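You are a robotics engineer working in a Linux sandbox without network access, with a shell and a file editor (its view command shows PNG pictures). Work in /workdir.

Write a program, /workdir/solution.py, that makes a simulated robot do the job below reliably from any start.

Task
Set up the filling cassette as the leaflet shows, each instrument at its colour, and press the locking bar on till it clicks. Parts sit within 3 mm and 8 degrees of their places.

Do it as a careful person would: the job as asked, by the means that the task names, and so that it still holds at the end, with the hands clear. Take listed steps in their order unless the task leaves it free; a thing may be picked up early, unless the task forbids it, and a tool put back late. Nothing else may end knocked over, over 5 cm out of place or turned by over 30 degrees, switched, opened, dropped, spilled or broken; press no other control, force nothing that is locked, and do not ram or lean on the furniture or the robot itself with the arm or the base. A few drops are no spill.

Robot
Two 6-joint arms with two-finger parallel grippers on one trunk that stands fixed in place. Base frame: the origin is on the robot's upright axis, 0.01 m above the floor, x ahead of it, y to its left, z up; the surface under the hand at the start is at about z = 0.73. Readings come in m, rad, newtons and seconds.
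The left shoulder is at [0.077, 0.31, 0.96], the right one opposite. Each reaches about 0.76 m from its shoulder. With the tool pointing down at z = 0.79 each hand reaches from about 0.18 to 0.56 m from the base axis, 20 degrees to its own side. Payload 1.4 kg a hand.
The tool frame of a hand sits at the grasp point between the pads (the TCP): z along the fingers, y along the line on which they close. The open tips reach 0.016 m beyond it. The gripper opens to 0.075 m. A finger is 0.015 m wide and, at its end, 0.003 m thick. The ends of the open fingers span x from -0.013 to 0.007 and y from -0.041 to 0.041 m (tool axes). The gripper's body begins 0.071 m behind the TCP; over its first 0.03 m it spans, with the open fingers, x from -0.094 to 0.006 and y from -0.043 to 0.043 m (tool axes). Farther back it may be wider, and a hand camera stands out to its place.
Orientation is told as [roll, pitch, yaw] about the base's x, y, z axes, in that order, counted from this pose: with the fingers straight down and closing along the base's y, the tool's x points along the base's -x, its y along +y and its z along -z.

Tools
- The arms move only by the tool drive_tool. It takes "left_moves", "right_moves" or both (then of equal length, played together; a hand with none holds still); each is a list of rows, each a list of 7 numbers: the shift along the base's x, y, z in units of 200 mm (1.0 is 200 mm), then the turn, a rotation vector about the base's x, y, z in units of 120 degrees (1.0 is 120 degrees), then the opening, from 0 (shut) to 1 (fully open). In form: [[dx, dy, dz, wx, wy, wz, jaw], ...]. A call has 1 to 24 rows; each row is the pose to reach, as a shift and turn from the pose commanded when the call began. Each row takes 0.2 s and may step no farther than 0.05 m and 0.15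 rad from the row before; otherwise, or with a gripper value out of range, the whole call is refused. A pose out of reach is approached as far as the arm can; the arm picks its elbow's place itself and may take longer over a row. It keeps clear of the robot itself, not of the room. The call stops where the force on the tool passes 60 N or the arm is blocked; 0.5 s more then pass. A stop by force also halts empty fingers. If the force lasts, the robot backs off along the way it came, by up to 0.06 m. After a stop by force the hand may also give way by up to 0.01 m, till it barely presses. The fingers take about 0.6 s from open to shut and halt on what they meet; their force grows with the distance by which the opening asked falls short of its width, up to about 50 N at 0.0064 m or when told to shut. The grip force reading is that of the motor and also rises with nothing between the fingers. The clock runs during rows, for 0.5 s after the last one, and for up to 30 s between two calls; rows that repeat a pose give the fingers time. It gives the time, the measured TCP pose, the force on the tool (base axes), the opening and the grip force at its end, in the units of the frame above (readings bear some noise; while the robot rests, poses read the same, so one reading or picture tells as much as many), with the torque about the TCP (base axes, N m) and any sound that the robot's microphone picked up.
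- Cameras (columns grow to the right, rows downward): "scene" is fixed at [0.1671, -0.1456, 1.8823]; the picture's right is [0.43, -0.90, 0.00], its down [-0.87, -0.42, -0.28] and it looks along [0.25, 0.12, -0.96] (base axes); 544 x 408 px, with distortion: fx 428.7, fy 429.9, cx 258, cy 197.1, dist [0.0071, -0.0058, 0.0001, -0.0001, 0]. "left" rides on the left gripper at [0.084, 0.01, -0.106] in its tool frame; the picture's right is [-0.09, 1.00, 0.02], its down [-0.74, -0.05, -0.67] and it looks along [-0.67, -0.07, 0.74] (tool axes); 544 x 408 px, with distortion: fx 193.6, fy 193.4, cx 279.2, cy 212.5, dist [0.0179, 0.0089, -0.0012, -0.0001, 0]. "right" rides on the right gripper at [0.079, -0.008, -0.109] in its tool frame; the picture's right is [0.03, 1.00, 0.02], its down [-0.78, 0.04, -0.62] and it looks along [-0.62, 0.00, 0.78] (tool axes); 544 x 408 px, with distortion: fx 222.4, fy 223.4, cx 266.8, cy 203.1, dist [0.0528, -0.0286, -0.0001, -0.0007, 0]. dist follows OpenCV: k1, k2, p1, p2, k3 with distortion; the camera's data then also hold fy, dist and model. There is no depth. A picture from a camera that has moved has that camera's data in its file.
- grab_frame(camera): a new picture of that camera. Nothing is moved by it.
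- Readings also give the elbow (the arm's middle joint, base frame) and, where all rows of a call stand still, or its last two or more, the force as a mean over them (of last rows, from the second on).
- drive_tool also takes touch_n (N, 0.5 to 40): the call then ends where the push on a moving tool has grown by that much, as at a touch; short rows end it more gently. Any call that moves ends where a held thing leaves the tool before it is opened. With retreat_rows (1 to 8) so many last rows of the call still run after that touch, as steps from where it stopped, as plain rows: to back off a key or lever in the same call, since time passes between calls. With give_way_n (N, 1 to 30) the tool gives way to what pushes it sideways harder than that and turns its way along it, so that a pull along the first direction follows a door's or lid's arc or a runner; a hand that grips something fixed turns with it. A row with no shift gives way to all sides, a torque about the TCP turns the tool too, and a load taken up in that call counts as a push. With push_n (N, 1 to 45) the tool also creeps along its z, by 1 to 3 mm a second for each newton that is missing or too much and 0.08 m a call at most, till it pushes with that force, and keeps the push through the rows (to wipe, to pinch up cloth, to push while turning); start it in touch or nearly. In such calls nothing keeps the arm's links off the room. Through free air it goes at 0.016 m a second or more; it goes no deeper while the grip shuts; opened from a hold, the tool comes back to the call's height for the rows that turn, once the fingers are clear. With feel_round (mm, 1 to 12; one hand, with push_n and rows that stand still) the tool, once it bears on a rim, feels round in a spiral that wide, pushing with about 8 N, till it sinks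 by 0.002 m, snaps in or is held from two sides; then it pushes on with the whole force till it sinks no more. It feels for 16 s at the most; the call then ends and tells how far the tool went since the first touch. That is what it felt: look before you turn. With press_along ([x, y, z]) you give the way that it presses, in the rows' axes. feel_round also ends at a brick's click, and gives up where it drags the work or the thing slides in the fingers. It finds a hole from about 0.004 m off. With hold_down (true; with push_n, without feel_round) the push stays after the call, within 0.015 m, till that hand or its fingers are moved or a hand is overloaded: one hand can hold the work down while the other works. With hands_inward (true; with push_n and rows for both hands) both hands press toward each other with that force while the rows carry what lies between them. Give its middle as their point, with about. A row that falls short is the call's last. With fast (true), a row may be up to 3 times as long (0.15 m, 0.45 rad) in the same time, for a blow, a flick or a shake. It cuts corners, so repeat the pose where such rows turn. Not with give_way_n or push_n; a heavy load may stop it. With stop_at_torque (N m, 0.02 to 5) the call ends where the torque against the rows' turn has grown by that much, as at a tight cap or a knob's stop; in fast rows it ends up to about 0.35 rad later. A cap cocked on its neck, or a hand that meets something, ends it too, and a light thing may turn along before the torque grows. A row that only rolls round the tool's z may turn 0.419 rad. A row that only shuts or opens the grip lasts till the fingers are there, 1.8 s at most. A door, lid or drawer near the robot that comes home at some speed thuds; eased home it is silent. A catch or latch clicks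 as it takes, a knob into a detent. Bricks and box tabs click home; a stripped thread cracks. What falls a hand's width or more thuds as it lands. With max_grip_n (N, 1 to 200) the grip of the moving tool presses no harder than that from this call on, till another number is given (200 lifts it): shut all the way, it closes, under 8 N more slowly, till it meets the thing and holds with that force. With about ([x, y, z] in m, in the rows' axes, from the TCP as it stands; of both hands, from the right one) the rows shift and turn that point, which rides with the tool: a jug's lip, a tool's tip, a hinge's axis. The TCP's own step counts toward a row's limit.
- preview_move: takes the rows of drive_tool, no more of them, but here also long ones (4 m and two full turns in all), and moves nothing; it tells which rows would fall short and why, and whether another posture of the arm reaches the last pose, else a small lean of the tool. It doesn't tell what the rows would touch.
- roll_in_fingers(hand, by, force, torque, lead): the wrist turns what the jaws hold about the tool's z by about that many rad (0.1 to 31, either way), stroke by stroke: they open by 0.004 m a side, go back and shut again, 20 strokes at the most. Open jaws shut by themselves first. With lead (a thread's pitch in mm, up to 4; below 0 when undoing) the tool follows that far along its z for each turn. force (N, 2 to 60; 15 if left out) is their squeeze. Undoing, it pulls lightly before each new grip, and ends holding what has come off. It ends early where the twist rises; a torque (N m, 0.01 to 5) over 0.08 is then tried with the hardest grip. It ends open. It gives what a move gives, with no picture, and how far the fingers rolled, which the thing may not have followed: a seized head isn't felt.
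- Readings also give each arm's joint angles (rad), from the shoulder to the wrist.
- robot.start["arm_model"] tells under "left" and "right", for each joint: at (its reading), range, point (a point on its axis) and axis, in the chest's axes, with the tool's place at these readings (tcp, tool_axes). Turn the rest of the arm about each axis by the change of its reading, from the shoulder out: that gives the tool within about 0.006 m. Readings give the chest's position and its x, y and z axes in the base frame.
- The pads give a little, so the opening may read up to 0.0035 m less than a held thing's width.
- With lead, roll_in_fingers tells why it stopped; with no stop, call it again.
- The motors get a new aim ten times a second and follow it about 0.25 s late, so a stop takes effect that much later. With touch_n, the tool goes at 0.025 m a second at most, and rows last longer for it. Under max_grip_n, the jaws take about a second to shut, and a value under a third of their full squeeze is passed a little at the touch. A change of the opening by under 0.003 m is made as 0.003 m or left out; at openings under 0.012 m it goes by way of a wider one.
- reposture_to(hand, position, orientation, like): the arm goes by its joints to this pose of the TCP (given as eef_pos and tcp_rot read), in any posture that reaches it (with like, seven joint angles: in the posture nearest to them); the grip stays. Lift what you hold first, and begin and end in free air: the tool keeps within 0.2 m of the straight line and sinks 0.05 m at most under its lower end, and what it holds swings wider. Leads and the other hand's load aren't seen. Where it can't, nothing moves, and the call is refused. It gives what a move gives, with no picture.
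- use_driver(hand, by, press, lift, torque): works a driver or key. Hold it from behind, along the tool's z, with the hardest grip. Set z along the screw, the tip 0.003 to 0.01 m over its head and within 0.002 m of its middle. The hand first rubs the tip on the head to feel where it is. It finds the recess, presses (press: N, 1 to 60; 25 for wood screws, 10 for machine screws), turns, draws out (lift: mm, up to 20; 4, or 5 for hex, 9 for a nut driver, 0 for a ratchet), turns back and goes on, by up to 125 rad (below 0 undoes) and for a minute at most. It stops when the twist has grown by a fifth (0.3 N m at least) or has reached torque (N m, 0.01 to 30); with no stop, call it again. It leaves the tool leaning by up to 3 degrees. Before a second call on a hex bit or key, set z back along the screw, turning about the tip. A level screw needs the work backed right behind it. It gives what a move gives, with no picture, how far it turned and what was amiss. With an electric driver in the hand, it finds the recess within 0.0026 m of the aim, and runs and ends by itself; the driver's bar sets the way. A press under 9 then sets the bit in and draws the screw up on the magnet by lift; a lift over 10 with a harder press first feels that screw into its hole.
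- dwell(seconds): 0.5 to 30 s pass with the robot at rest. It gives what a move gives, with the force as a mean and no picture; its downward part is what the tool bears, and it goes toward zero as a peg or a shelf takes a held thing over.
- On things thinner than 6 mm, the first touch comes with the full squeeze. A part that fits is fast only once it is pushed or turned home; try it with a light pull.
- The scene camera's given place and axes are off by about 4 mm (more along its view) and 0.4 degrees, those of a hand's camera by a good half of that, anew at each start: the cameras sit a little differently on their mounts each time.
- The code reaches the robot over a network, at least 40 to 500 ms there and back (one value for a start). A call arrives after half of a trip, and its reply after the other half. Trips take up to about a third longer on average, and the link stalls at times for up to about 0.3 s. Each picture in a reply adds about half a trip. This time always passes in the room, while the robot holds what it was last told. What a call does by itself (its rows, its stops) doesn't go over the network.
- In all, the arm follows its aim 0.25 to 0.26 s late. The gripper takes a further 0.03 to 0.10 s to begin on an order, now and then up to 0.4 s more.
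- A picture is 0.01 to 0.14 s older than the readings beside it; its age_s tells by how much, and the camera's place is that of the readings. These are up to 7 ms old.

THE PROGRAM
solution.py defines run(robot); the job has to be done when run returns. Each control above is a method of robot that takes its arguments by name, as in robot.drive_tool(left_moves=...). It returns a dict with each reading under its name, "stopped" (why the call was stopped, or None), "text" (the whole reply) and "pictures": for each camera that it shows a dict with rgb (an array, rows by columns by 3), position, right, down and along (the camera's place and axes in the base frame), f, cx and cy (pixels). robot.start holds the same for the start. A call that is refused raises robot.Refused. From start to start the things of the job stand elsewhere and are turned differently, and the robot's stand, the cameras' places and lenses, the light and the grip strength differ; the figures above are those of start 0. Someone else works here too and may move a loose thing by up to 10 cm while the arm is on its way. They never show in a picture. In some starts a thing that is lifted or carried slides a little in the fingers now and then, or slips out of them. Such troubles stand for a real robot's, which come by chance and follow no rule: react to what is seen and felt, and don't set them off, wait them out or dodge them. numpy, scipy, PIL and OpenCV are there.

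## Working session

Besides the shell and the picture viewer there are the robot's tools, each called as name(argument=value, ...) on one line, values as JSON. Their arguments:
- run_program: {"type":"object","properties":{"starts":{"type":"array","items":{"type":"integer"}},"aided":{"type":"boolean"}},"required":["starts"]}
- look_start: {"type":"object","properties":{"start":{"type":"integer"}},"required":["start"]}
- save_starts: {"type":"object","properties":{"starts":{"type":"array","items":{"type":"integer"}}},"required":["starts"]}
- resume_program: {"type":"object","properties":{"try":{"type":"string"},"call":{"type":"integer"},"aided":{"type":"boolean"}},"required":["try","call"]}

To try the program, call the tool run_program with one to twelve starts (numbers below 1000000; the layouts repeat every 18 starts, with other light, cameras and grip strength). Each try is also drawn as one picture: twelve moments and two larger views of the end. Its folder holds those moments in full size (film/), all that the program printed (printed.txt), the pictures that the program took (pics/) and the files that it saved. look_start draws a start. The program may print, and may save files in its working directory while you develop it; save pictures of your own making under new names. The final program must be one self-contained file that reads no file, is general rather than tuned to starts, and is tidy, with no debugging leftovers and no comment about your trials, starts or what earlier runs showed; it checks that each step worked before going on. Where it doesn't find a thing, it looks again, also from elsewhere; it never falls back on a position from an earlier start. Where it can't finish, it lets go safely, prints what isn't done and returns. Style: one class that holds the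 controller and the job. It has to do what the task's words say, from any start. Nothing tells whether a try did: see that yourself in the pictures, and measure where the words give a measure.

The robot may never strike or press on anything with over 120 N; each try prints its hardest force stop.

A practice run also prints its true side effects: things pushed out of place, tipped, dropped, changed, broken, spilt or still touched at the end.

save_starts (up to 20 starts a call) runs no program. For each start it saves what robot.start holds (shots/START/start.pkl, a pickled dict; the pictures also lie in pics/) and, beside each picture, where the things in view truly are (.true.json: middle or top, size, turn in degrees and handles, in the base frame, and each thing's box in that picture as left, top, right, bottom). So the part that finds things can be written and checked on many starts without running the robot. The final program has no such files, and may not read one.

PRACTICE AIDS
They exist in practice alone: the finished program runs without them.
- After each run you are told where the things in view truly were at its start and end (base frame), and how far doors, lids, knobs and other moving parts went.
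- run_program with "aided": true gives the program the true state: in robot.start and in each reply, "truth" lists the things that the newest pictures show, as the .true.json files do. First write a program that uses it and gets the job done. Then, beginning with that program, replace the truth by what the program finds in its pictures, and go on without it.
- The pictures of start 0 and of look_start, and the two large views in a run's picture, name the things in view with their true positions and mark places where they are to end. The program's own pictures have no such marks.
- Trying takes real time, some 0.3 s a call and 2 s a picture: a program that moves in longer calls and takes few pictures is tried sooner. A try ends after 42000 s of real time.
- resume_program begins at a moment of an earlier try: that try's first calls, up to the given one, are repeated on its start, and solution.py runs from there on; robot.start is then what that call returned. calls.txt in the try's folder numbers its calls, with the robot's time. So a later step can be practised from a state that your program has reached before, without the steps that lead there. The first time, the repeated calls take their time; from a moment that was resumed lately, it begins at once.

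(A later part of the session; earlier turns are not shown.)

```bash
cd /workdir && cat build.sh && wc -l src/*.py && diff -rq src src_v6; cat src/3c_job.py
```

```text
#!/bin/bash
cd /workdir
cat src/*.py dev/base.py > job.py
if [ -n "$1" ]; then cat job.py $(for t in "$@"; do echo dev/$t.py; done) > solution.py; else cat src/*.py | grep -v '#dev$' > solution.py; fi
python3 -m py_compile solution.py
   165 src/1a_geo.py
   177 src/1b_shapes.py
   211 src/2a_vis.py
   347 src/2b_parts.py
    76 src/2c_plan.py
   239 src/3a_job.py
   372 src/3b_job.py
   341 src/3c_job.py
  1928 total

    # ------------------------------------------------------------ taking

    def near_seat(self, part):
        return max(self.offset(part, part.pose, self.seat(part))) < 0.008

    def approach(self, part, boldness):
        """Brings a hand over the part and measures it there; gives the move."""
        for _ in range(3):
            move = self.plan(part, boldness)
            if move is None:
                self.make_room(part)
                raise RuntimeError(f"no grip brings the {part.name} to its place")
            log('PLAN', self.robot.n, part.name, move.hand, angles(part.pose @ move.grip), '>', angles(move.goal @ move.grip), 'cost %.1f' % move.cost, apply(move.grip, PAD) * 1e3, '' if move.final else move.goal[:3, 3] * 1e3)  #dev
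            planned = part.pose @ move.grip
            self.bring_in(move.hand, raised(planned, 0.055))
            view = self.look(move.hand)
            if self.over_cassette(part.pose):
                self.sight_cassette(view)
            move.inside = self.near_seat(part) and self.judge(view, part, 0)
            if not move.inside:
                self.locate(view, part)
            self.survey(view, part, part.pose[:2, 3])
            grasp = part.pose @ move.grip
            crowded = crowding(self.room(part, part.pose), grasp[None], np.array([move.opening]))
            if distance(grasp, planned, 0.05) < 0.01 and np.isfinite(crowded):
                return move
        raise RuntimeError(f"the {part.name} could not be measured")

    def make_room(self, part):
        """Takes the cassette by its wall and draws it a little away from a part that lies against it."""
        points = apply(inv(self.cassette) @ part.pose, part.kind.shape.points * self.unit)
        gaps = np.clip(points[:, :2], -OUTLINE * self.unit, OUTLINE * self.unit) - points[:, :2]
        away = gaps.mean(0)
        if self.over_cassette(part.pose) or norm(gaps, axis=1).min() > 0.02 or self.nudges > 1:
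            return
        change = pose(self.cassette[:3, :2] @ away / norm(away) * 0.014)
        walls = [self.cassette @ pose(ACROSS * y * self.unit) for y in (-93, 93)]
        moves = [move for T in walls if (move := self.best_move(WALL, T, (change @ T)[None]))]
        if moves:
            move = min(moves, key=lambda option: option.cost)
            hand, grip = move.hand, inv(change @ self.cassette) @ move.goal @ move.grip
            log('ROOM', self.robot.n, hand, angles(self.cassette @ grip), change[:3, 3] * 1e3)  #dev
            self.bring_in(hand, raised(self.cassette @ grip, 0.035))
            self.sight_cassette(self.look(hand))
            self.set_jaw(hand, move.opening)
            self.close_on(hand, self.cassette @ grip, 0.012)
            self.shift(hand, untwist(change))
            self.move_cassette(change @ self.cassette)
            self.nudges += 1

    def rake(self, hand):
        """Draws the fingers, lightly pressing, off a tray's rim, so that they take the part away from it."""
        arm, tool = self.arms[hand], self.tool(hand)
        tray = min((T[:3, 3] - tool[:3, 3] for _, T in self.vacated), key=norm)
        step = -np.sign(tray @ tool[:3, 1]) * tool[:3, 1] * [MM, MM, 0]
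        poses = [pose(step * max(k, 0)) @ arm.command for k in range(-4, 15)]
        self.drive(hand, poses, push_n=2, press_along=[0, 0, -1])
        arm.doubt = 1.0

    def close_on(self, hand, grasp, above):
        """Lowers the open fingers from this height to a grasp, and shuts them."""
        self.settle(hand, raised(grasp, above), 0.001)
        self.sink(hand, raised(grasp, 0.0005))
        self.settle(hand, grasp, 0.0009)
        log('   at grasp', difference(self.tool(hand), grasp) * 1e3)  #dev
        if self.tool(hand)[2, 3] > grasp[2, 3] + 0.003:
            if self.vacated and not self.over_cassette(grasp):
                self.rake(hand)
            raise RuntimeError("the fingers met something on their way down")
        self.set_jaw(hand, 0, max_grip_n=GRIP_FORCE)

    def pick(self, part, move):
        hand, planned = move.hand, part.pose @ move.grip
        self.set_jaw(hand, move.opening)
        tip = apply(planned, gripper_points(move.width))[:, 2].min()
        above = np.vstack(self.solids(part))[:, 2].max() - tip + 0.005
        self.move(hand, raised(planned, above + 0.002), step=0.015)
        if move.inside:
            self.sight_cassette(self.look(hand))
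        else:
            self.locate(self.look(hand), part, just_seen=True)
        grasp = part.pose @ move.grip
        if distance(grasp, planned, 0.04) > 0.0075:
            raise RuntimeError(f"the {part.name} has moved")
        self.close_on(hand, grasp, above)
        log('   gap %.1f' % ((self.gap(hand) - move.width) * 1e3), self.reply[hand + '_grip_force'])  #dev
        if abs(self.gap(hand) - move.width + MM) > 3.5 * MM:
            raise RuntimeError(f"the {part.name} is not in the fingers")
        view = self.look(hand)
        if move.inside:
            self.sight_cassette(view)
        part.last, part.mirages = part.pose, []
        self.take_hold(view, part, move.grip)
        if not self.over_cassette(part.last) and not any(norm(T - part.last) < 0.02 for _, T in self.vacated):
            self.vacated.append((part.kind, self.at_rest(part, part.last) if part.kind is HANDLE
                                 else self.upright(part, part.last)))

    def fit_held(self, view, slide, pivot):
        """A fit of the held part, which may have slid and turned in the fingers by about this much; or None."""
        arm = self.arms[view.name]
        part, guess = arm.held, view.tool @ arm.anchor
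        spread = np.diag([slide, 0.3 * min(slide, 0.002), slide, 0.01, pivot, 0.01])
        fit = fit_part(view, part, guess, view.tool @ pose(PAD), spread, self.unit, self.screens(part))
        log_fit(view, part, guess, fit)  #dev
        return fit if convincing(part, fit) else None

    def take_hold(self, view, part, grip):
        """Notes how a part sits in the fingers. A rail shrinks in the grip, so its distance stays as it was."""
        arm = self.arms[view.name]
        hold = inv(view.tool) @ part.pose
        hold = pose(-ACROSS * apply(hold @ grip, PAD)[1]) @ hold
        arm.held, arm.anchor, arm.lifted = part, hold, False
        for slide in (0.003 if part.kind is RAIL else 0.002, 0.001):
            fit = self.fit_held(view, slide, 0.05 if part.kind is RAIL else 0.017)
            arm.anchor = inv(view.tool) @ fit.pose if fit else arm.anchor
        sight = (PAD - arm.mount[:3, 3]) / norm(PAD - arm.mount[:3, 3])
        farther = sight @ (apply(hold @ grip, PAD) - apply(arm.anchor @ grip, PAD))
        arm.bias = pose(sight * (farther if part.kind is RAIL else part.kind.looms * MM))
        arm.hold = arm.bias @ arm.anchor

    def sight_held(self, view):
        """Measures how the part sits in the fingers now. The farther it seems to have slid, the better that must fit."""
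        arm = self.arms[view.name]
        best = self.fit_held(view, 0.0008, 0.017)
        for slide in (0.003, 0.009):
            fit = self.fit_held(view, slide, 25 * slide)
            if fit and (not best or fit.edge > best.edge + 0.05):
                slid = max(self.offset(arm.held, fit.pose, view.tool @ arm.anchor))
                if merit(fit) - 15 * min(slid, 0.015) > max(merit(best) + 0.07, 0.6):
                    best, arm.anchor = fit, inv(view.tool) @ fit.pose
                    log('   SLID', view.n)  #dev
        arm.hold = arm.bias @ (inv(view.tool) @ best.pose if best else arm.anchor)
        arm.held.pose = view.tool @ arm.hold

    # ------------------------------------------------------------ setting down

    def carry(self, hand, goal, height):
        """Takes the held part to this height over a goal, just clear of everything; higher if it may tip."""
        arm = self.arms[hand]
        part, here, there = arm.held, self.tool(hand), goal @ inv(arm.hold)
        lever = norm((apply(part.pose, part.kind.shape.corners.mean(0) * self.unit) - apply(here, PAD))[:2])
        top = max(solid[:, 2].max() for solid in self.obstacles(part)) + np.clip(1.8 * lever, 0.012, 0.04)
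        load = np.vstack(self.solids(part, arm.hold) + gripper_hulls(self.gap(hand)))
        up, down = (max(top - apply(T, load)[:, 2].min(), 0.014, least) for T, least in ((here, 0), (there, height)))
        arm.lifted = True
        self.move(hand, raised(here, 0.012), step=0.006)
        self.move(hand, raised(here, up), raised(there, down), raised(there, height), step=0.025)

    def measure(self, move):
        """Sees the held part and the cassette in one picture, and from that the pose that the part is to end in."""
        part = self.arms[move.hand].held
        if self.gap(move.hand) < 0.5 * move.width:
            raise RuntimeError(f"the {part.name} has slipped out")
        view = self.look(move.hand)
        self.sight_held(view)
        if move.guided:
            self.sight_cassette(view)
            move.goal = self.cassette @ move.relative
        if len(part.turns) > 2 and move.goal[2, 2] > 0.999:
            spin = inv(move.goal) @ part.pose
            move.goal = move.goal @ pose(R=rot(UP * np.arctan2(spin[1, 0], spin[0, 0])))
        log('   error', view.n, untwist(inv(move.goal) @ part.pose) * 1e3)  #dev

    def align(self, move, aside, tolerance):
        """Steers the held part till it hangs at this offset from its goal."""
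        arm = self.arms[move.hand]
        for count in range(4):
            sideways, vertical = self.offset(arm.held, arm.held.pose, pose(aside) @ move.goal)
            if sideways < tolerance * (1 + 0.2 * count) and vertical < 0.0028:
                return
            target = pose(aside) @ move.goal @ inv(arm.hold)
            if joints(move.hand, target)[1] < 0:
                raise RuntimeError(f"the {arm.held.name} has turned too far in the fingers")
            self.settle(move.hand, target, 0.75 * tolerance)
            self.measure(move)

    def lower(self, part, move):
        """Carries the part to its goal and lowers it; where it meets an edge, lifts it and tries a little aside."""
        hand, arm, entry = move.hand, self.arms[move.hand], part.kind.entry * self.unit
        self.carry(hand, move.goal, entry + 0.016)
        for aside in np.outer([0, 0, 1.5, -1.5, 3, -3], self.tool(hand)[:3, 0] * [MM, MM, 0]):
            self.measure(move)
            self.align(move, UP * (entry + 0.004) + aside, part.kind.aim * MM if move.guided else 2 * MM)
            self.sink(hand, pose(aside) @ move.goal @ inv(arm.hold))
            self.measure(move)
            sideways, vertical = self.offset(part, part.pose, move.goal)
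            log('   down %.1f %.1f' % (sideways * 1e3, vertical * 1e3), self.reply[hand + '_contact_force'])  #dev
            if vertical < entry - 0.0028 or self.clicked or not move.final:
                arm.lifted = False
                return
            self.shift(hand, np.r_[0, 0, entry + 0.006, 0, 0, 0])
        raise RuntimeError(f"the {part.name} does not go in")

    def put(self, part, move):
        """Sets the held part down where the move ends. One that is in its seat already need not be lifted."""
        if not (move.final and move.inside and (part.kind is HANDLE or part.kind is BAR)):
            self.lower(part, move)
        if part.kind is BAR and move.final:
            self.press(move.hand)
        elif part.kind is HANDLE and move.final:
            self.centre(move)
        self.let_go(move.hand)

    def centre(self, move):
        """Moves an instrument along its notches, just off their bottom, till it lies midway."""
        arm = self.arms[move.hand]
        for count in range(4):
            seat = self.seat(arm.held)
            along, across, high = (inv(seat) @ arm.held.pose)[:3, 3]
            if abs(along) < 0.0007 + 0.0001 * count and high < 0.003:
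                return
            self.steer(move.hand, pose(seat[:3, :3] @ [-along, -across / 2, 0.0015 - high]) @ self.tool(move.hand), 0.8)
            self.measure(move)

    def press(self, hand):
        """Pushes down, harder each time, till the click is heard; then takes the push off."""
        arm = self.arms[hand]
        self.set_jaw(hand, 0, max_grip_n=200)
        for force in (8, 18, 30, 45):
            if not self.clicked:
                self.drive(hand, [arm.command] * 8, push_n=force, press_along=[0, 0, -1])
                log('   pressed', force, self.reply[hand + '_contact_force'], difference(self.read(hand), arm.command) * 1e3)  #dev
        for depth in () if self.clicked else (0.004, 0.004, -0.008):
            self.shift(hand, np.r_[0, 0, -depth, 0, 0, 0])
            log('   pressed', 50, self.reply[hand + '_contact_force'], difference(self.read(hand), arm.command) * 1e3)  #dev
        self.drive(hand, [arm.command] * 12, push_n=2, press_along=[0, 0, -1])
        arm.doubt = 1.0
        log('   after', self.reply[hand + '_contact_force'], difference(self.read(hand), arm.command) * 1e3); self.look(hand)  #dev

    def let_go(self, hand):
        """Opens the fingers a little and lifts the hand clear."""
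        arm = self.arms[hand]
        arm.held = None
        if arm.jaw == 0:
            self.set_jaw(hand, self.gap(hand) + 2 * PLAY + MM)
        if self.tool(hand)[2, 3] < self.table + 0.07:
            self.shift(hand, np.r_[0, 0, 0.015, 0, 0, 0])
            self.move(hand, raised(self.tool(hand), 0.04))
            log('   clear', difference(self.read(hand), arm.command) * 1e3)  #dev

    def back_out(self, hand):
        """After a setback: a part that is still carried goes back where it came from, and the hand lets go."""
        arm = self.arms[hand]
        with suppress(RuntimeError):
            if arm.held and arm.lifted and self.gap(hand) > 0.004:
                self.carry(hand, arm.held.last, 0.008)
                self.shift(hand, np.r_[0, 0, -0.008, 0, 0, 0], touch_n=8)
        for _ in range(2):
            with suppress(RuntimeError):
                return self.let_go(hand)

    # ------------------------------------------------------------ the steps

    def inspect(self, place):
        """A picture from above of a place in the cassette, with the cassette measured in it."""
        aim = apply(self.cassette, np.array([place[0], place[1], 15]) * self.unit)
        view = self.look_at(aim, 0.19) or self.look_at(aim, 0.26)
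        if view is None:
            raise RuntimeError("the cassette is out of reach")
        self.sight_cassette(view)
        return view

    def attempt(self, part, boldness, leeway):
        """One move of a part toward its seat, and a look at how it sits."""
        if self.astray:
            self.regain_cassette()
        if part.pose is None:
            self.search(part)
        move = self.approach(part, boldness)
        self.clicked = False
        self.pick(part, move)
        self.put(part, move)
        part.last = part.pose
        if move.final:
            view = self.inspect(part.place)
            if not self.judge(view, part, leeway):
                self.locate(view, part)

    def install(self, part):
        """Brings a part to its seat, in as many moves as it takes."""
        count, setbacks = 0, []
        while not part.seated:
            if count > 11 or len(setbacks) > 6:
                raise RuntimeError(setbacks[-1] if setbacks else f"the {part.name} does not come to sit in its place")
            try:
                self.attempt(part, 0.4 * len(setbacks), min(part.kind.leeway + 0.1 * count, 2.7) * MM)
            except RuntimeError as error:
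                log('SETBACK', self.robot.n, error)  #dev
                setbacks.append(str(error))
                for hand in HANDS:
                    self.back_out(hand)
                if part.pose is not None:
                    part.last, part.pose = part.pose, None
            if part.kind is BAR:
                part.seated = self.clicked
            count += 1

    def review(self):
        """Looks over the whole cassette: is each part still in its seat?"""
        spots = np.array([-76, 28, 110])
        for x in spots:
            if self.astray:
                self.regain_cassette()
            view = self.inspect([x, 0])
            for part in self.parts:
                if part.seated and x == spots[abs(spots - part.place[0]).argmin()]:
                    self.judge(view, part, 2.6 * MM)

    def assemble(self):
        """The leaflet's steps. The bar goes on only when all else is seen in its seat."""
        contents = self.parts[:-1]
        self.calibrate()
        for part in self.parts:
            with suppress(RuntimeError):
                if part.pose is None:
                    self.search(part)
        for _ in range(3):
            for part in contents:
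                self.install(part)
            with suppress(RuntimeError):
                self.review()
                if all(part.seated for part in contents):
                    break
        for part in self.parts:
            self.install(part)

    def run(self):
        try:
            self.assemble()
            print("The cassette is set up, and the locking bar has clicked.")
        except (RuntimeError, self.robot.Refused) as error:
            print(f"Stopped: {error}. Not done: {', '.join(part.name for part in self.parts if not part.seated)}.")
        for hand in HANDS:
            with suppress(RuntimeError, self.robot.Refused):
                self.back_out(hand)
                self.park(hand)


def run(robot):
    CassetteJob(robot).run()
```

```bash
cd /workdir && cat src/3b_job.py
```

```text
    # ------------------------------------------------------------ keeping track of things

    def seat(self, part):
        return self.cassette @ pose(part.place * self.unit) @ turn("z", part.yaw)

    def solids(self, part, T=None):
        return [apply(part.pose if T is None else T, solid * self.unit) for solid in part.kind.solids]

    def foot(self, part, T):
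        return apply(T, part.kind.shape.corners * self.unit)[:, 2].min()

    def others(self, part=None):
        return [other for other in self.parts if other is not part and other.pose is not None]

    def screens(self, part):
        """Everything that may hide some of this part."""
        return self.others(part) + [Record(pose=self.cassette, kind=PATTERN.kind)]

    def over_cassette(self, T):
        return (abs((inv(self.cassette) @ T)[:2, 3]) < OUTLINE * self.unit).all()

    def offset(self, part, T, goal):
        """The largest distance, sideways and in height, of the part's ends from where they should be."""
        points = part.kind.ends * self.unit
        error = min((apply(T @ option, points) - apply(goal, points) for option in part.turns[:2]), key=norm)
        return norm(error[:, :2], axis=1).max(), abs(error[:, 2]).max()

    def move_cassette(self, found):
        """Takes a new pose for the cassette and for all that lies in it."""
        held = [arm.held for arm in self.arms.values()]
        for part in self.others():
            if self.over_cassette(part.pose) and not any(part is other for other in held):
                part.pose = found @ inv(self.cassette) @ part.pose
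        self.cassette = found

    def sight_cassette(self, view):
        """Measures the cassette's pose anew, as this hand in this posture sees it."""
        level = self.levelled(self.cassette, self.table + FLOOR_HEIGHT * self.unit)
        for guess, shift in ((self.cassette, 0.0025), (level, 0.002), (level, 0.005)):
            found = track_cassette(view, guess, shift, self.unit, self.others())
            log('    cassette', None if found is None else difference(found, self.cassette) * 1e3)  #dev
            if found is not None:
                return self.move_cassette(found)
        self.astray = True
        raise RuntimeError("the cassette is not where it was")

    def regain_cassette(self):
        """Finds the cassette after it has been moved."""
        hand = HANDS[int(self.cassette[1, 3] + self.chance.normal(0, 0.05) > 0)]
        self.park(HANDS[hand == HANDS[0]])
        self.arms[hand].jaw = 1.0
        self.move_cassette(self.levelled(self.find_cassette(hand)[1], self.table + FLOOR_HEIGHT * self.unit))
        self.astray = False

    def at_rest(self, part, T, limit=0.03):
        """The pose with a tilt under the limit taken out; an instrument's roll is taken as none."""
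        if part.kind is HANDLE:
            slope = np.arcsin(T[2, 0]) if abs(T[2, 0]) > limit else 0.0
            return pose(T[:3, 3], rot(UP * np.arctan2(T[1, 0], T[0, 0])) @ rot(-ACROSS * slope))
        index = abs(T[2, :3]).argmax()
        lean = np.cross(T[:3, index] * np.sign(T[2, index]), UP)
        middle = pose(part.kind.shape.points.mean(0) * self.unit)
        return nudged(T @ middle, np.r_[0, 0, 0, lean]) @ inv(middle) if norm(lean) < limit else T

    def grounded(self, view, part, T):
        """The pose, drawn toward the camera till the part does not reach into the cassette's floor or the table."""
        floor = self.cassette if self.over_cassette(T) else pose(UP * (self.table - 0.5 * MM))
        sight = view.camera[:3, 3] - T[:3, 3]
        return pose(sight / sight[2] * max(-self.foot(part, inv(floor) @ T), 0)) @ T

    def fit(self, view, part, guess, frame, spread):
        """A fit of a lying part, with what its outline leaves open settled by other signs; or None."""
        fit = fit_part(view, part, guess, frame, spread, self.unit, self.screens(part))
        if fit and part.kind is STAND:
            fit.pose = by_the_burs(view, fit.pose, self.unit)
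        if fit and len(part.turns) > 2:
            fit.pose = right_way_round(view, part, fit.pose, self.unit)
        if fit and part.kind.long:
            shift = by_the_ends(view, part, fit.pose, self.unit) @ inv(fit.pose)
            if norm(shift[:3, 3]) > 4 * MM:
                other = fit_part(view, part, shift @ fit.pose, shift @ frame, spread, self.unit, self.screens(part))
                fit = max(fit, other, key=merit)
        log_fit(view, part, guess, fit)  #dev
        return fit

    def refit(self, view, part, guess, shift, depth, tilt=0.005, ease=0.0):
        """A convincing fit of a lying part within about this shift, depth and tilt of a guess; or None."""
        guess = self.at_rest(part, guess)
        corners = part.kind.shape.corners * self.unit
        yaw = 1e-4 if len(part.turns) > 2 and abs(guess[2, 2]) > 0.9 else min(shift / corners.max(), 0.15)
        frame = guess if part.kind is HANDLE else pose(apply(guess, corners.mean(0)))
        spread = np.diag([shift, shift, 0, 1e-4 if part.kind is HANDLE else tilt, tilt, yaw])
        eye = apply(inv(frame), view.camera[:3, 3])
        spread[2, :3] = depth * eye / norm(eye)
        fit = self.fit(view, part, guess, frame, spread)
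        return fit if convincing(part, fit, ease) and not self.sees_through(view, part, fit.pose) else None

    def sees_through(self, view, part, T):
        """Whether the cassette's slots and rims, which may pass for the holder, show where it would hide them."""
        if part.kind is not HOLDER:
            return False
        if "floor" not in view.maps:
            spread = np.diag([0.002] * 3 + [0.005] * 3)
            view.maps["floor"] = fit_part(view, PATTERN, self.cassette, view.tool, spread, self.unit, self.others(part))
        if view.maps["floor"] is None:
            return False
        edges, eye = view.maps["floor"].edges, apply(inv(T), view.camera[:3, 3]) / self.unit
        behind = hidden(part.kind.shape, eye, apply(inv(T), edges.points) / self.unit) * edges.weights
        return behind @ agreement(*match_edges(view, edges)) > 0.34 * (behind.sum() + 6)

    def locate(self, view, part, just_seen=False):
        """Measures the pose of a lying part from close by. Unless it was just seen, it may also lie in another way."""
        shift, ease = (0.0015, 0.13) if just_seen else (0.004, 0.03)
        before, level = part.pose, self.at_rest(part, part.pose, 0.5)
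        depth = 0.0015 + 1.5 * shift
        fits = [self.refit(view, part, level, shift, depth, ease=ease)]
        if not fits[0] or fits[0].edge < 0.6 or not np.allclose(level, self.at_rest(part, before)):
            fits += [self.refit(view, part, level, 2 * shift, depth),
                     self.refit(view, part, before, shift, depth, 30 * shift, ease)]
            if not just_seen and any(fits) and part.kind is not HANDLE:
                fits.append(self.detect(view, part, before[:2, 3], True, 0.04))
        best = fits[np.argmax([merit(fit) - 0.05 * rank for rank, fit in enumerate(fits)])]
        if best is None:
            part.last, part.pose = before if part.last is None else part.last, None
            raise RuntimeError(f"the {part.name} is not where it was")
        if len(part.turns) > 2 and best.pose[:2, 2] @ before[:2, 2] < -0.4:
            best.pose = right_way_round(view, part, end_for_end(part, best.pose, self.unit), self.unit)
        part.last = part.pose = self.grounded(view, part, best.pose)

    def judge(self, view, part, leeway):
        """Looks whether a part is in its seat; it counts as seated within the leeway of its place."""
        seat = self.seat(part)
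        spreads = [np.diag([0.002, 0.0015, rise, 15 * rise, 15 * rise, 0.015]) for rise in (0.00005, 0.003)]
        fit, loose = (self.fit(view, part, seat, seat, spread) for spread in spreads)
        inside = convincing(part, fit) and (abs((inv(seat) @ fit.pose)[:3, 3]) < [0.007, 0.003, 0.003]).all()
        if inside and loose and loose.edge > fit.edge + 0.06:
            inside = self.offset(part, loose.pose, seat)[1] < 0.0035
        part.seated = inside and norm((inv(seat) @ fit.pose)[:2, 3] * [1, part.kind is not HANDLE]) < leeway
        log('  JUDGE', view.n, part.name, part.seated, fit and untwist(inv(seat) @ fit.pose)[:3] * 1e3, fit and '%.2f' % fit.edge)  #dev
        if inside:
            part.pose = fit.pose
        return inside

    def detect(self, view, part, around, thorough, radius=0.4):
        """The best fit of a part within a radius of a place, or None; if thorough, also a toppled or doubtful one."""
        best, lead = None, -np.inf
        heights = self.table + np.array([16, 3, 30][:2 + thorough] if part.kind is HANDLE else [5]) * self.unit
        starts = [T for rest in part.kind.rests[:None if thorough or part.kind.long else 1] for height in heights
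                  for T in part_candidates(view, part, rest, np.r_[around, height], self.unit)]
        for T in starts:
            away = norm(T[:2, 3] - around)
            for tilt in (0.005, 0.15)[:1 + thorough] if away < radius else ():
                fit = self.refit(view, part, T, 0.004 if part.kind.long else 0.0055, 0.004 + 0.03 * tilt, tilt)
                if fit and fit.share > 0.5 and self.possible(part, fit.pose):
                    score = credit(view, part, fit, self.unit) - 0.7 * tilt
                    score -= 0.1 * sum(norm((fit.pose - mirage)[:2, 3]) < 0.025 for mirage in part.mirages)
                    if score > -0.2 * thorough and score - away > lead:
                        best, lead = fit, score - away
        return best if best and (thorough or best.share > 0.7) else None

    def possible(self, part, T):
        """Whether a part could lie at this pose: about on the table, within reach, and not where another part is."""
        middle = apply(T, part.kind.shape.corners.mean(0) * self.unit)
        for other in self.others(part):
            corners, own = other.kind.shape.corners, apply(inv(other.pose), middle) / self.unit
            margin = 10 if other.colour == part.colour or not (part.kind.long or other.kind.long) else 2
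            if (abs(own - np.clip(own, corners.min(0), corners.max(0)))).sum() < margin:
                return False
        reach = min(norm((middle - shoulder(hand))[:2]) for hand in HANDS)
        return reach < 0.72 and -0.008 < self.foot(part, T) - self.table < 0.04

    def adopt(self, view, part, fit):
        """Takes a fit as the part's pose. The mirror counts as found only when it shows at which end its head is."""
        part.pose = fit and self.grounded(view, part, self.at_rest(part, fit.pose))
        if fit and len(part.turns) == 1:
            lead = mirror_lead(view, part.pose, self.unit)
            lead += 0 if part.last is None else 0.06 * part.pose[:3, 0] @ part.last[:3, 0]
            log('    mirror', lead)  #dev
            part.pose = None if abs(lead) < 0.04 else part.pose @ turn("z", 0 if lead > 0 else 180)
        if part.pose is not None: log('  found', view.n, part.name, part.pose[:3, 3] * 1e3, part.pose[2, :3])  #dev

    def look_at(self, aim, away, heading=0):
        """A picture of a place on the table by the hand that gets there best; None if neither does."""
        poses, costs = [], []
        for yaw in range(-90, 91, 15):
            for pitch in range(-20, 31, 10):
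                T = pose(aim) @ turn("z", yaw) @ turn("y", -pitch) @ DOWN
                poses.append(T @ pose(np.array([0.33, 0, -0.94]) * away - [0.08, 0, -0.11]))
                too_low = poses[-1][2, 3] < self.table + 0.08
                costs.append(abs(pitch + 5) / 20 + abs(yaw - heading) / 60 + 100 * too_low)
        costs = np.array([costs + reach_cost(hand, np.array(poses)) for hand in HANDS])
        costs += [[norm(self.tool(hand)[:2, 3] - aim[:2])] for hand in HANDS]
        if costs.min() > 100:
            return None
        side, index = np.unravel_index(costs.argmin(), costs.shape)
        self.bring_in(HANDS[side], poses[index])
        return self.look(HANDS[side])

    def confirm(self, first, part, least):
        """Looks at a find from another side too, and keeps the pose with most credit in both, if that is enough."""
        found, heading = part.pose, np.degrees(np.arctan2(-first.tool[0, 1], first.tool[1, 1]))
        second = self.look_at(found[:3, 3], 0.19, heading - np.copysign(55, heading))
        if second:
            rival = self.detect(second, part, found[:2, 3], True, 0.04)
            pairs = []
            for T in (found, rival.pose) if rival else (found,):
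                for tilt in (0.005, 0.1):
                    fit = self.refit(first, part, T, 0.003, 0.006, tilt, 0.03)
                    pairs.append((fit, self.refit(second, part, fit.pose if fit else T, 0.003, 0.006, tilt, 0.03)))
            credits = [credit(first, part, a, self.unit) + credit(second, part, b, self.unit)
                       - (10 * distance(a.pose, b.pose, 0.01) if a and b else 0.05) for a, b in pairs]
            log('  confirm', second.n, np.round(credits, 2).tolist())  #dev
            a, b = pairs[np.argmax(credits)] if max(credits) > least else (None, None)
            self.adopt(second if b else first, part, b or a)
        part.mirages += [] if part.colour in HUES else [found]

    def search(self, part):
        """Looks where the part was last, or beside its fellows, and from there on over the table."""
        fellows = [other for other in self.parts if (other.kind is HANDLE) == (part.kind is HANDLE)]
        places = [np.array([x, y]) for x in (0.3, 0.42, 0.54) for y in np.arange(-0.54, 0.5, 0.17)]
        lost, visited = part.last is not None, []
        for count in range(16):
            near = [other.pose[:2, 3] for other in fellows if other.pose is not None and not other.seated]
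            likely = self.cassette[:2, 3] + ([0, 0.3] if part.kind is HANDLE else [0.02, -0.32])
            likely = part.last[:2, 3] if lost else np.mean(near, 0) if near else likely
            fresh = [p for p in [likely + [x, 0] for x in (0, 0.07, -0.075)] + places
                     if all(norm((p - seen) * [1, 0.6]) > 0.05 for seen in visited)]
            place = min(fresh or places, key=lambda p: norm(p - likely))
            visited.append(place)
            away = 0.27 if part.kind is HANDLE and (count or not lost) else 0.22
            view = self.look_at(np.r_[place, self.table + 0.02], away, self.chance.normal(0, 30) * (count > 1))
            log(' search', part.name, place * 1e3)  #dev
            thorough = lost or count > 2
            if view and lost:
                self.survey(view, part, place)
            for other in sorted(fellows if view else (), key=lambda fellow: fellow.colour not in HUES):
                if other.pose is None:
                    self.adopt(view, other, self.detect(view, other, place, other is part and thorough))
            if part.pose is not None and thorough:
                self.confirm(view, part, -0.2 - 0.01 * count)
            if part.pose is not None:
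                return
        part.mirages = []
        raise RuntimeError(f"the {part.name} was not found")

    def survey(self, view, part, place):
        """Measures anew the loose parts that lie around a part's place."""
        for other in self.others(part):
            if not other.seated and norm(other.pose[:2, 3] - place) < 0.08:
                fit = self.refit(view, other, other.pose, 0.003, 0.005, ease=0.03)
                if fit and fit.share > 0.5:
                    other.pose = self.at_rest(other, fit.pose)
                doubtful = not fit or other.kind is STAND and fit.edge < 0.55
                if doubtful and outline(view, other.kind.shape, other.pose, self.unit, ()).share > 0.7:
                    rival = self.detect(view, other, other.pose[:2, 3], other.colour in HUES, 0.12)
                    if merit(rival) > merit(fit) + 0.1:
                        self.adopt(view, other, rival)

    # ------------------------------------------------------------ planning

    def obstacles(self, part):
        solids = [apply(self.cassette, solid * self.unit) for solid in CASSETTE]
        return solids + [solid for other in self.others(part) for solid in self.solids(other)]

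    def room(self, part, T):
        """What stands around a part at this pose, with a tight and with an ample margin."""
        foot, middle = self.foot(part, T), T[:3, 3]
        solids = [box((-1, 2), (-1, 1), (min(foot, self.table + 0.007),))] + self.obstacles(part)
        if part.kind is HANDLE and foot > self.table + 0.009 and not self.over_cassette(T):
            solids += [apply(self.at_rest(part, T), rib * self.unit) for rib in RACK_RIBS]
        return Record(middle=middle, reliefs=[relief(middle, solids, MM), relief(middle, solids, 4.5 * MM)])

    def best_move(self, part, start, goals, boldness=0.0):
        """The best hand, grip and end pose for carrying a part from a start to one place; or None."""
        tools, widths, costs = grips(part.kind, start, self.unit)
        costs = costs + boldness * self.chance.random(len(costs))
        ends = goals[:, None] @ tools
        total = np.array([costs + reach_cost(hand, start @ tools) + reach_cost(hand, ends) for hand in HANDS])
        total += lean_cost(start @ tools) + lean_cost(ends)
        usable = np.isfinite(total).any((0, 1))
        if not usable.any():
            return None
        room = self.room(part, start)
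        for play, cost in ((PLAY, 0), (PLAY / 2, 3)):
            crowded = cost + crowding(room, start @ tools[usable], widths[usable] + 2 * play)
            if np.isfinite(crowded).any():
                break
        total[..., usable] += crowded
        h, t, g = np.unravel_index(np.argsort(total, None)[:1500], total.shape)
        total = total[h, t, g] + crowding(self.room(part, goals[0]), ends[t, g], widths[g] + 2 * PLAY)
        i = total.argmin()
        move = Record(hand=HANDS[h[i]], grip=tools[g[i]], width=widths[g[i]], opening=widths[g[i]] + 2 * play,
                      goal=goals[t[i]], cost=total[i])
        return move if np.isfinite(move.cost) else None

    def stopovers(self, part):
        """Free places where a part can be set down in order to take it anew."""
        size = part.kind.shape.corners.max()
        spots = [T for kind, T in self.vacated if (kind is HANDLE) == (part.kind is HANDLE)
                 and kind.shape.corners.max() > 0.7 * size]
        if not part.kind.long:
            spots += [T @ pose(ALONG * x) for kind, T in self.vacated if kind is RAIL for x in (-0.06, 0.06)]
        if part.kind is RAIL and part.pose[2, 2] < 0.7:
            spots += [self.cassette @ pose(np.array([x, 0, 19]) * self.unit) @ turn("z", 90) for x in (-76, -24, 54)]
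            spots += [self.cassette @ pose(np.array([-24, y, 0]) * self.unit) for y in (-19, 19)]
        if part.kind is HANDLE:
            spots += [self.seat(other) for other in self.parts if other.kind is HANDLE]
            spots += [self.cassette @ pose(np.array([-24, 0, 5]) * self.unit)]
        elif not self.over_cassette(part.pose):
            spots += [self.upright(part, part.pose)]
        points = (part.kind.shape.points[::7] * [1, 0.8, 0] + [0, 0, 3]) * self.unit
        solids = self.obstacles(part)
        return [T for T in spots if intrusion(relief(T[:3, 3], solids, 0.2 * MM), T[:3, 3], apply(T, points)) < 0]

    def upright(self, part, T):
        """The pose in which a part would stand where it lies."""
        return self.levelled(T, self.foot(part, T))

    def tipped_up(self, part, lying, spot):
        """Poses over a spot from which a part that lay so, let go, falls a quarter turn nearer to upright."""
        R, poses = lying[:3, :3], []
        axis = np.cross(R[:, 2], UP) if R[2, 2] > -0.7 else R[:, 0]
        angle = np.arccos(R[2, 2]) if R[2, 2] > -0.7 else np.pi / 2
        standing = rot(axis / norm(axis) * angle) @ R
        heading = np.arctan2(spot[1, 0], spot[0, 0]) - np.arctan2(standing[1, 0], standing[0, 0])
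        falls_easily = part.kind is BAR or part.kind is RAIL and R[2, 2] < -0.7
        for yaw in heading + np.radians((0, 180) if part.kind.long else range(0, 360, 30)):
            for tilt in np.radians([25, 35, 42] if falls_easily else [23, 28, 31] if part.kind.long else [12, 24]):
                T = pose(spot[:3, 3], rot(UP * yaw) @ rot(axis / norm(axis) * (angle - tilt)) @ R)
                poses.append(raised(T, spot[2, 3] - self.foot(part, T)))
        return np.array(poses)

    def laid_ready(self, part, spot):
        """Poses on a spot in which a toppled part lies as now: a long one along it, another with its top to the robot."""
        lying = resting(part.kind, pose(R=self.at_rest(part, part.pose, 0.5)[:3, :3]), self.unit)
        axis, wanted = (lying[:, 0], spot[:, 0]) if part.kind.long else (lying[:, 2], -ALONG)
        angle = np.degrees(np.arctan2(wanted[1], wanted[0]) - np.arctan2(axis[1], axis[0]))
        yaws = (0, 180) if part.kind.long else range(-80, 81, 32)
        return np.array([pose(spot[:3, 3]) @ turn("z", angle + yaw) @ lying for yaw in yaws])

    def relaying(self, part, spots, boldness):
        """The move that lays a toppled part where it can best be tipped up; or None."""
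        moves = []
        for spot in spots:
            for goal in self.laid_ready(part, spot):
                move = self.best_move(part, part.pose, goal[None], boldness)
                if move and distance(goal, part.pose, 0.05) > 0.015:
                    then = self.best_move(part, goal, self.tipped_up(part, goal, spot))
                    move.cost += then.cost if then else 20
                    moves.append(move)
        return min(moves, key=lambda option: option.cost, default=None)

    def plan(self, part, boldness):
        """The next move that brings the part to its seat, or nearer to it; or None."""
        seats = self.seat(part) @ np.array(part.turns)
        toppled = part.kind is not HANDLE and part.pose[2, 2] < 0.7
        best = final = self.best_move(part, part.pose, seats, boldness)
        spots = self.stopovers(part) if best is None or best.cost > 4.5 else []
        for spot in spots:
            goals = self.tipped_up(part, part.pose, spot) if toppled else spot @ np.array(part.kind.turns)
            first = self.best_move(part, part.pose, goals, boldness)
            second = first and self.best_move(part, spot if toppled else first.goal, seats)
            if second and (best is None or first.cost + second.cost + 2 < best.cost):
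                best = first
                best.cost += second.cost + 2
        if toppled and best is None:
            best = self.relaying(part, spots, boldness)
        if best:
            best.final, best.guided = best is final, self.over_cassette(best.goal)
            best.relative = inv(self.cassette) @ best.goal
        return best
```

```bash
cd /workdir && ./build.sh && wc solution.py && awk 'length>120{print FILENAME": "FNR": "length}' solution.py; grep -n "log\b\|log(\|log_\|#dev\|truth\|open(\|pickle" solution.py; python3 -m pyflakes solution.py 2>&1 | head; cat src/3a_job.py
```

```text
  1906  12993 101087 solution.py
solution.py: 1086: 121
solution.py: 1133: 121
solution.py: 1541: 122
solution.py: 1696: 121
370:    return np.log(sample(view.rgb.mean(-1), project(view, points)) + 25)
395:        light = np.log(view.rgb.mean(-1) + 15)
496:    floor = np.log(sample(view.rgb.mean(-1), pixels) + 10)
609:        gx, gy = gradients(np.log(view.rgb + 25), 0.6)
757:    layers = sample(np.stack([likeness(view, part.colour) * view.free, np.log(view.rgb.mean(-1) + 25)], -1),
884:    red, sight = np.log(view.rgb[..., 0] + 25), view.camera[:3, 3] - apply(T, UP * 24.5 * unit)
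python3.13: No module named pyflakes


# ---------------------------------------------------------------- the job

class CassetteJob:
    """The controller of both arms, and the job. A RuntimeError stands for a step that has to be tried anew."""

    def __init__(self, robot):
        self.robot = robot
        self.reply = robot.start
        self.unit = MM
        self.cassette = pose([0.45, -0.05, 0.745]) @ turn("z", -90)
        self.table = 0.74
        self.parts = make_parts()
        self.vacated = []
        self.astray = False
        self.nudges = 0
        self.clicked = False
        self.chance = np.random.default_rng(0)
        self.balance = {}
        self.arms = {}
        for hand in HANDS:
            told = self.read(hand)
            mount = inv(told) @ self.camera_pose(robot.start["pictures"][hand])
            self.arms[hand] = Record(command=told, doubt=0.0, jaw=1.0, told_mount=mount, mount=mount,
                                     offsets=np.zeros(6), sag=np.zeros(6),
                                     held=None, hold=None, anchor=None, bias=None, lifted=False)

    # ------------------------------------------------------------ moving

    def read(self, hand):
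        R = Rotation.from_euler("xyz", self.reply[hand + "_tcp_rot"]).as_matrix()
        return pose(self.reply[hand + "_eef_pos"], R) @ DOWN

    def gap(self, hand):
        return self.reply[hand + "_finger_gap"]

    def modelled(self, hand, told):
        """The true pose of the tool for a pose as the motors tell it."""
        arm, q = self.arms[hand], joints(hand, told)[0]
        bent = chain(hand, q + arm.offsets + arm.sag * gravity_torque(hand, q))[0]
        return nudged(told, difference(bent, chain(hand, q)[0]))

    def as_told(self, hand, true):
        told = true
        for _ in range(3):
            told = nudged(told, difference(true, self.modelled(hand, told)))
        return told

    def tool(self, hand):
        return self.modelled(hand, self.read(hand))

    def drive(self, hand, poses, **options):
        """Plays commanded poses. A stop on the way is an error; the command is then about where the tool is."""
        arm = self.arms[hand]
        for first in range(0, len(poses), 24):
            batch = poses[first:first + 24]
            steps = [difference(T, arm.command) / ([0.2] * 3 + [np.radians(120)] * 3) for T in batch]
            rows = [[*map(float, step), float(arm.jaw)] for step in steps]
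            self.reply = self.robot.drive_tool(**{hand + "_moves": rows}, **options)
            short = "out of reach" in self.reply["text"] and distance(self.read(hand), batch[-1], 0.15) > 0.012
            trouble = "a pose is out of reach" if short else self.reply["stopped"]
            arm.command, arm.doubt = (self.read(hand), 1.0) if trouble else (batch[-1], arm.doubt)
            self.clicked |= any(word in str(self.reply.get("heard")) for word in ("snap", "click"))
            if arm.held:
                arm.held.pose = self.tool(hand) @ arm.hold
            if trouble:
                raise RuntimeError(trouble)

    def move(self, hand, *targets, step=0.035):
        """Takes the tool through true poses. A command in doubt is averaged from where such moves end."""
        arm = self.arms[hand]
        poses = [arm.command]
        for target in targets:
            poses += path(hand, poses[-1], self.as_told(hand, target), step)
        self.drive(hand, poses[1:] + poses[-1:] * 2)
        lag = difference(self.read(hand), arm.command)
        arm.doubt = 1.0 if distance(self.read(hand), arm.command, 0.15) > 0.009 else arm.doubt
        arm.command, arm.doubt = nudged(arm.command, arm.doubt * lag), arm.doubt / (1 + arm.doubt)

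    def shift(self, hand, change, **options):
        """A short, slow move by a shift and turn from the commanded pose."""
        start, count = self.arms[hand].command, int(norm(change * [1, 1, 1, 0.1, 0.1, 0.1]) / 0.004) + 1
        self.drive(hand, [nudged(start, change * (k + 1) / count) for k in range(count)], **options)

    def steer(self, hand, target, share):
        """A short move to a true pose. The command leads by this share of what friction now holds the arm back."""
        command, limit = self.arms[hand].command, np.array([0.005] * 3 + [0.03] * 3)
        lead = np.clip(share * difference(command, self.read(hand)), -limit, limit)
        self.shift(hand, difference(nudged(self.as_told(hand, target), lead), command))

    def settle(self, hand, target, tolerance):
        """Steers till the tool is within about the tolerance of a true pose."""
        for count in range(5):
            error = norm(difference(target, self.tool(hand)) * [1, 1, 0.5, 0.04, 0.04, 0.08])
            if error < tolerance * (1 + 0.2 * count):
                return
            self.steer(hand, target, 0.55 if error > 0.004 else 0.75)

    def sink(self, hand, target):
        self.steer(hand, raised(target, -MM), 0.45)

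    def set_jaw(self, hand, gap, **options):
        arm = self.arms[hand]
        arm.jaw = np.clip(gap / JAW, 0, 1)
        self.drive(hand, [arm.command] * 2, **options)

    def travel(self, hand, target, height):
        """Up to the height at least, across, and down to the target."""
        here = self.tool(hand)
        self.move(hand, raised(here, max(height - here[2, 3], 0)), raised(target, max(height - target[2, 3], 0)), target)

    def park(self, hand):
        target = pose([0.24, 0.48 * SIDE[hand], 0.96]) @ DOWN
        if norm(difference(target, self.tool(hand))[:3]) > 0.05:
            self.travel(hand, target, self.cassette[2, 3] + 0.1)

    def bring_in(self, hand, target):
        """Takes an empty hand to a pose, with the other hand out of its way."""
        self.park(HANDS[hand == HANDS[0]])
        self.arms[hand].jaw = 1.0
        self.travel(hand, target, self.cassette[2, 3] + 0.09)

    # ------------------------------------------------------------ looking

    @staticmethod
    def camera_pose(picture):
        u, _, v = np.linalg.svd(np.array([picture["right"], picture["down"], picture["along"]], float).T)
        return pose(picture["position"], u @ v)

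    def look(self, camera):
        picture = self.robot.grab_frame(camera=camera)["pictures"][camera]
        K = np.array([[picture["f"], 0, picture["cx"]], [0, picture.get("fy", picture["f"]), picture["cy"]], [0, 0, 1]])
        rgb = picture["rgb"].astype(np.float32) * self.balance.get(camera, np.float32(1))
        view = Record(name=camera, rgb=rgb, K=K, dist=np.array(picture.get("dist", np.zeros(5)), float),
                      camera=self.camera_pose(picture), free=np.ones(rgb.shape[:2], np.float32), maps={})
        view.n = self.robot.n  #dev
        if camera in HANDS:
            arm = self.arms[camera]
            view.told = view.camera @ inv(arm.told_mount)
            view.tool = self.modelled(camera, view.told)
            view.camera = view.tool @ arm.mount
            view.free -= cover(view, [apply(view.tool, h) for h in gripper_hulls(self.gap(camera))], 2)
        return view

    def balance_colours(self, view, cassette):
        """Takes the cassette's steel floor for grey."""
        pixels = project(view, apply(cassette, (SLOTS + [5, 0, 0]) * self.unit))
        colours = sample(view.rgb, pixels)[sample(view.free, pixels) > 0.99]
        colours = colours[colours.max(1) < 235]
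        if len(colours) > 20 and view.name not in self.balance:
            self.balance[view.name] = np.median(colours.mean(1, keepdims=True) / (colours + 1), axis=0)

    # ------------------------------------------------------------ calibrating

    def find_cassette(self, hand):
        """Looks over the table from several places till the cassette is seen."""
        for y, z, yaw in ((0.1, 0.92, 0), (-0.03, 0.95, -20), (0.2, 0.9, -35), (0.3, 1.0, 0)):
            self.travel(hand, pose([0.4, y * SIDE[hand], z]) @ turn("z", yaw * SIDE[hand]) @ turn("y", -20) @ DOWN, 0.88)
            view = self.look(hand)
            found = search_cassette(view, self.cassette, self.unit, view.free)
            if found is not None:
                self.balance_colours(view, found)
                return view, found
        raise RuntimeError("the cassette was not found")

    def survey_poses(self, hand, centre, count):
        """Reachable poses, as different as can be, from which the camera sees the cassette."""
        poses = []
        for yaw in range(-90, 91, 15):
            for pitch in (-30, -15, 0, 10):
                for roll in (-20, 0, 20):
                    for away in (0.2, 0.26, 0.32):
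                        T = turn("z", yaw) @ turn("y", pitch) @ turn("x", roll) @ DOWN
                        poses.append(pose(centre) @ T @ pose(np.array([0.3, 0, -0.95]) * away - [0.08, 0, -0.11]))
        poses = np.array(poses)
        q, margin = joints(hand, poses)
        good = (margin > 0.25) & (poses[:, 2, 3] > centre[2] + 0.09) & (poses[:, 0, 3] < centre[0] + 0.04)
        poses, q = poses[good], q[good] * [2, 1, 1, 1, 1.5, 0.6]
        chosen = [int(norm(q - q.mean(0), axis=1).argmax())]
        while len(chosen) < count:
            chosen.append(int(norm(q[:, None] - q[chosen], axis=2).min(1).argmax()))
        return poses[sorted(chosen, key=lambda i: q[i, 5])]

    def calibrate(self):
        """Finds the joints' offsets and sag, the cameras' mounts, and the cassette's pose and size."""
        sights, tips = {}, {}
        for hand, other in (HANDS[::-1], HANDS):
            self.park(other)
            sights[hand] = [self.find_cassette(hand)]
            self.cassette = self.levelled(sights[hand][0][1], self.cassette[2, 3])
            for target in self.survey_poses(hand, self.cassette[:3, 3], 7):
                self.move(hand, target)
                view = self.look(hand)
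                found = search_cassette(view, sights[hand][-1][1], self.unit, view.free)
                if found is not None:
                    sights[hand].append((view, found))
            if len(sights[hand]) < 4:
                raise RuntimeError("the cassette could not be seen well enough to calibrate the arms")
            tips[hand] = finger_tips([view for view, _ in sights[hand]])
        self.solve_calibration(sights, tips)

    @staticmethod
    def levelled(T, height):
        return pose([T[0, 3], T[1, 3], height], rot(UP * np.arctan2(T[1, 0], T[0, 0])))

    def solve_calibration(self, sights, tips):
        usual_sag = np.array([0, 0.5, 3, 7, 8, 0]) / 1000
        arm_spread = np.r_[[0.04] * 6, np.array([0.01, 1, 3, 3, 5, 0.01]) / 1000, [0.0025] * 3, [0.004] * 3]
        spread = np.r_[arm_spread, arm_spread, [0.05] * 3, 0.001, 0.001, 0.2, 0.05]
        data = {}
        for hand in HANDS:
            angles = [joints(hand, view.told)[0] for view, _ in sights[hand]]
            data[hand] = [(q, gravity_torque(hand, q), inv(found) @ view.camera)
                          for q, (view, found) in zip(angles, sights[hand])]

        def errors(x):
            v, out = x * spread, []
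            for hand, own in zip(HANDS, v[:36].reshape(2, 18)):
                told_mount = self.arms[hand].told_mount
                mount = told_mount @ twist(own[12:])
                for q, torque, camera in data[hand]:
                    seen = self.cassette @ twist(v[36:42]) @ pose(camera[:3, 3] * (1 + v[42]), camera[:3, :3])
                    model = chain(hand, q + own[:6] + (usual_sag + own[6:12]) * torque)[0]
                    error = difference(model, seen @ inv(mount)) / ([0.0006] * 3 + [0.002] * 3)
                    out.append(error / (1 + error @ error / 20) ** 0.25)
                if tips[hand] is not None:
                    out.append((apply(mount @ inv(told_mount), tips[hand]) - FINGER_TIP * [1, 0, 1])
                               / [0.0004, 0.00015, 0.0005])
            return np.concatenate(out + [x])

        v = least_squares(errors, np.zeros(len(spread)), max_nfev=30).x * spread
        for hand, own in zip(HANDS, v[:36].reshape(2, 18)):
            arm = self.arms[hand]
            arm.offsets, arm.sag, arm.mount = own[:6], usual_sag + own[6:12], arm.told_mount @ twist(own[12:])
        found = self.cassette @ twist(v[36:42])
        self.cassette = self.levelled(found, found[2, 3])
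        self.unit *= 1 + v[42]
        self.table = self.cassette[2, 3] - FLOOR_HEIGHT * self.unit
```

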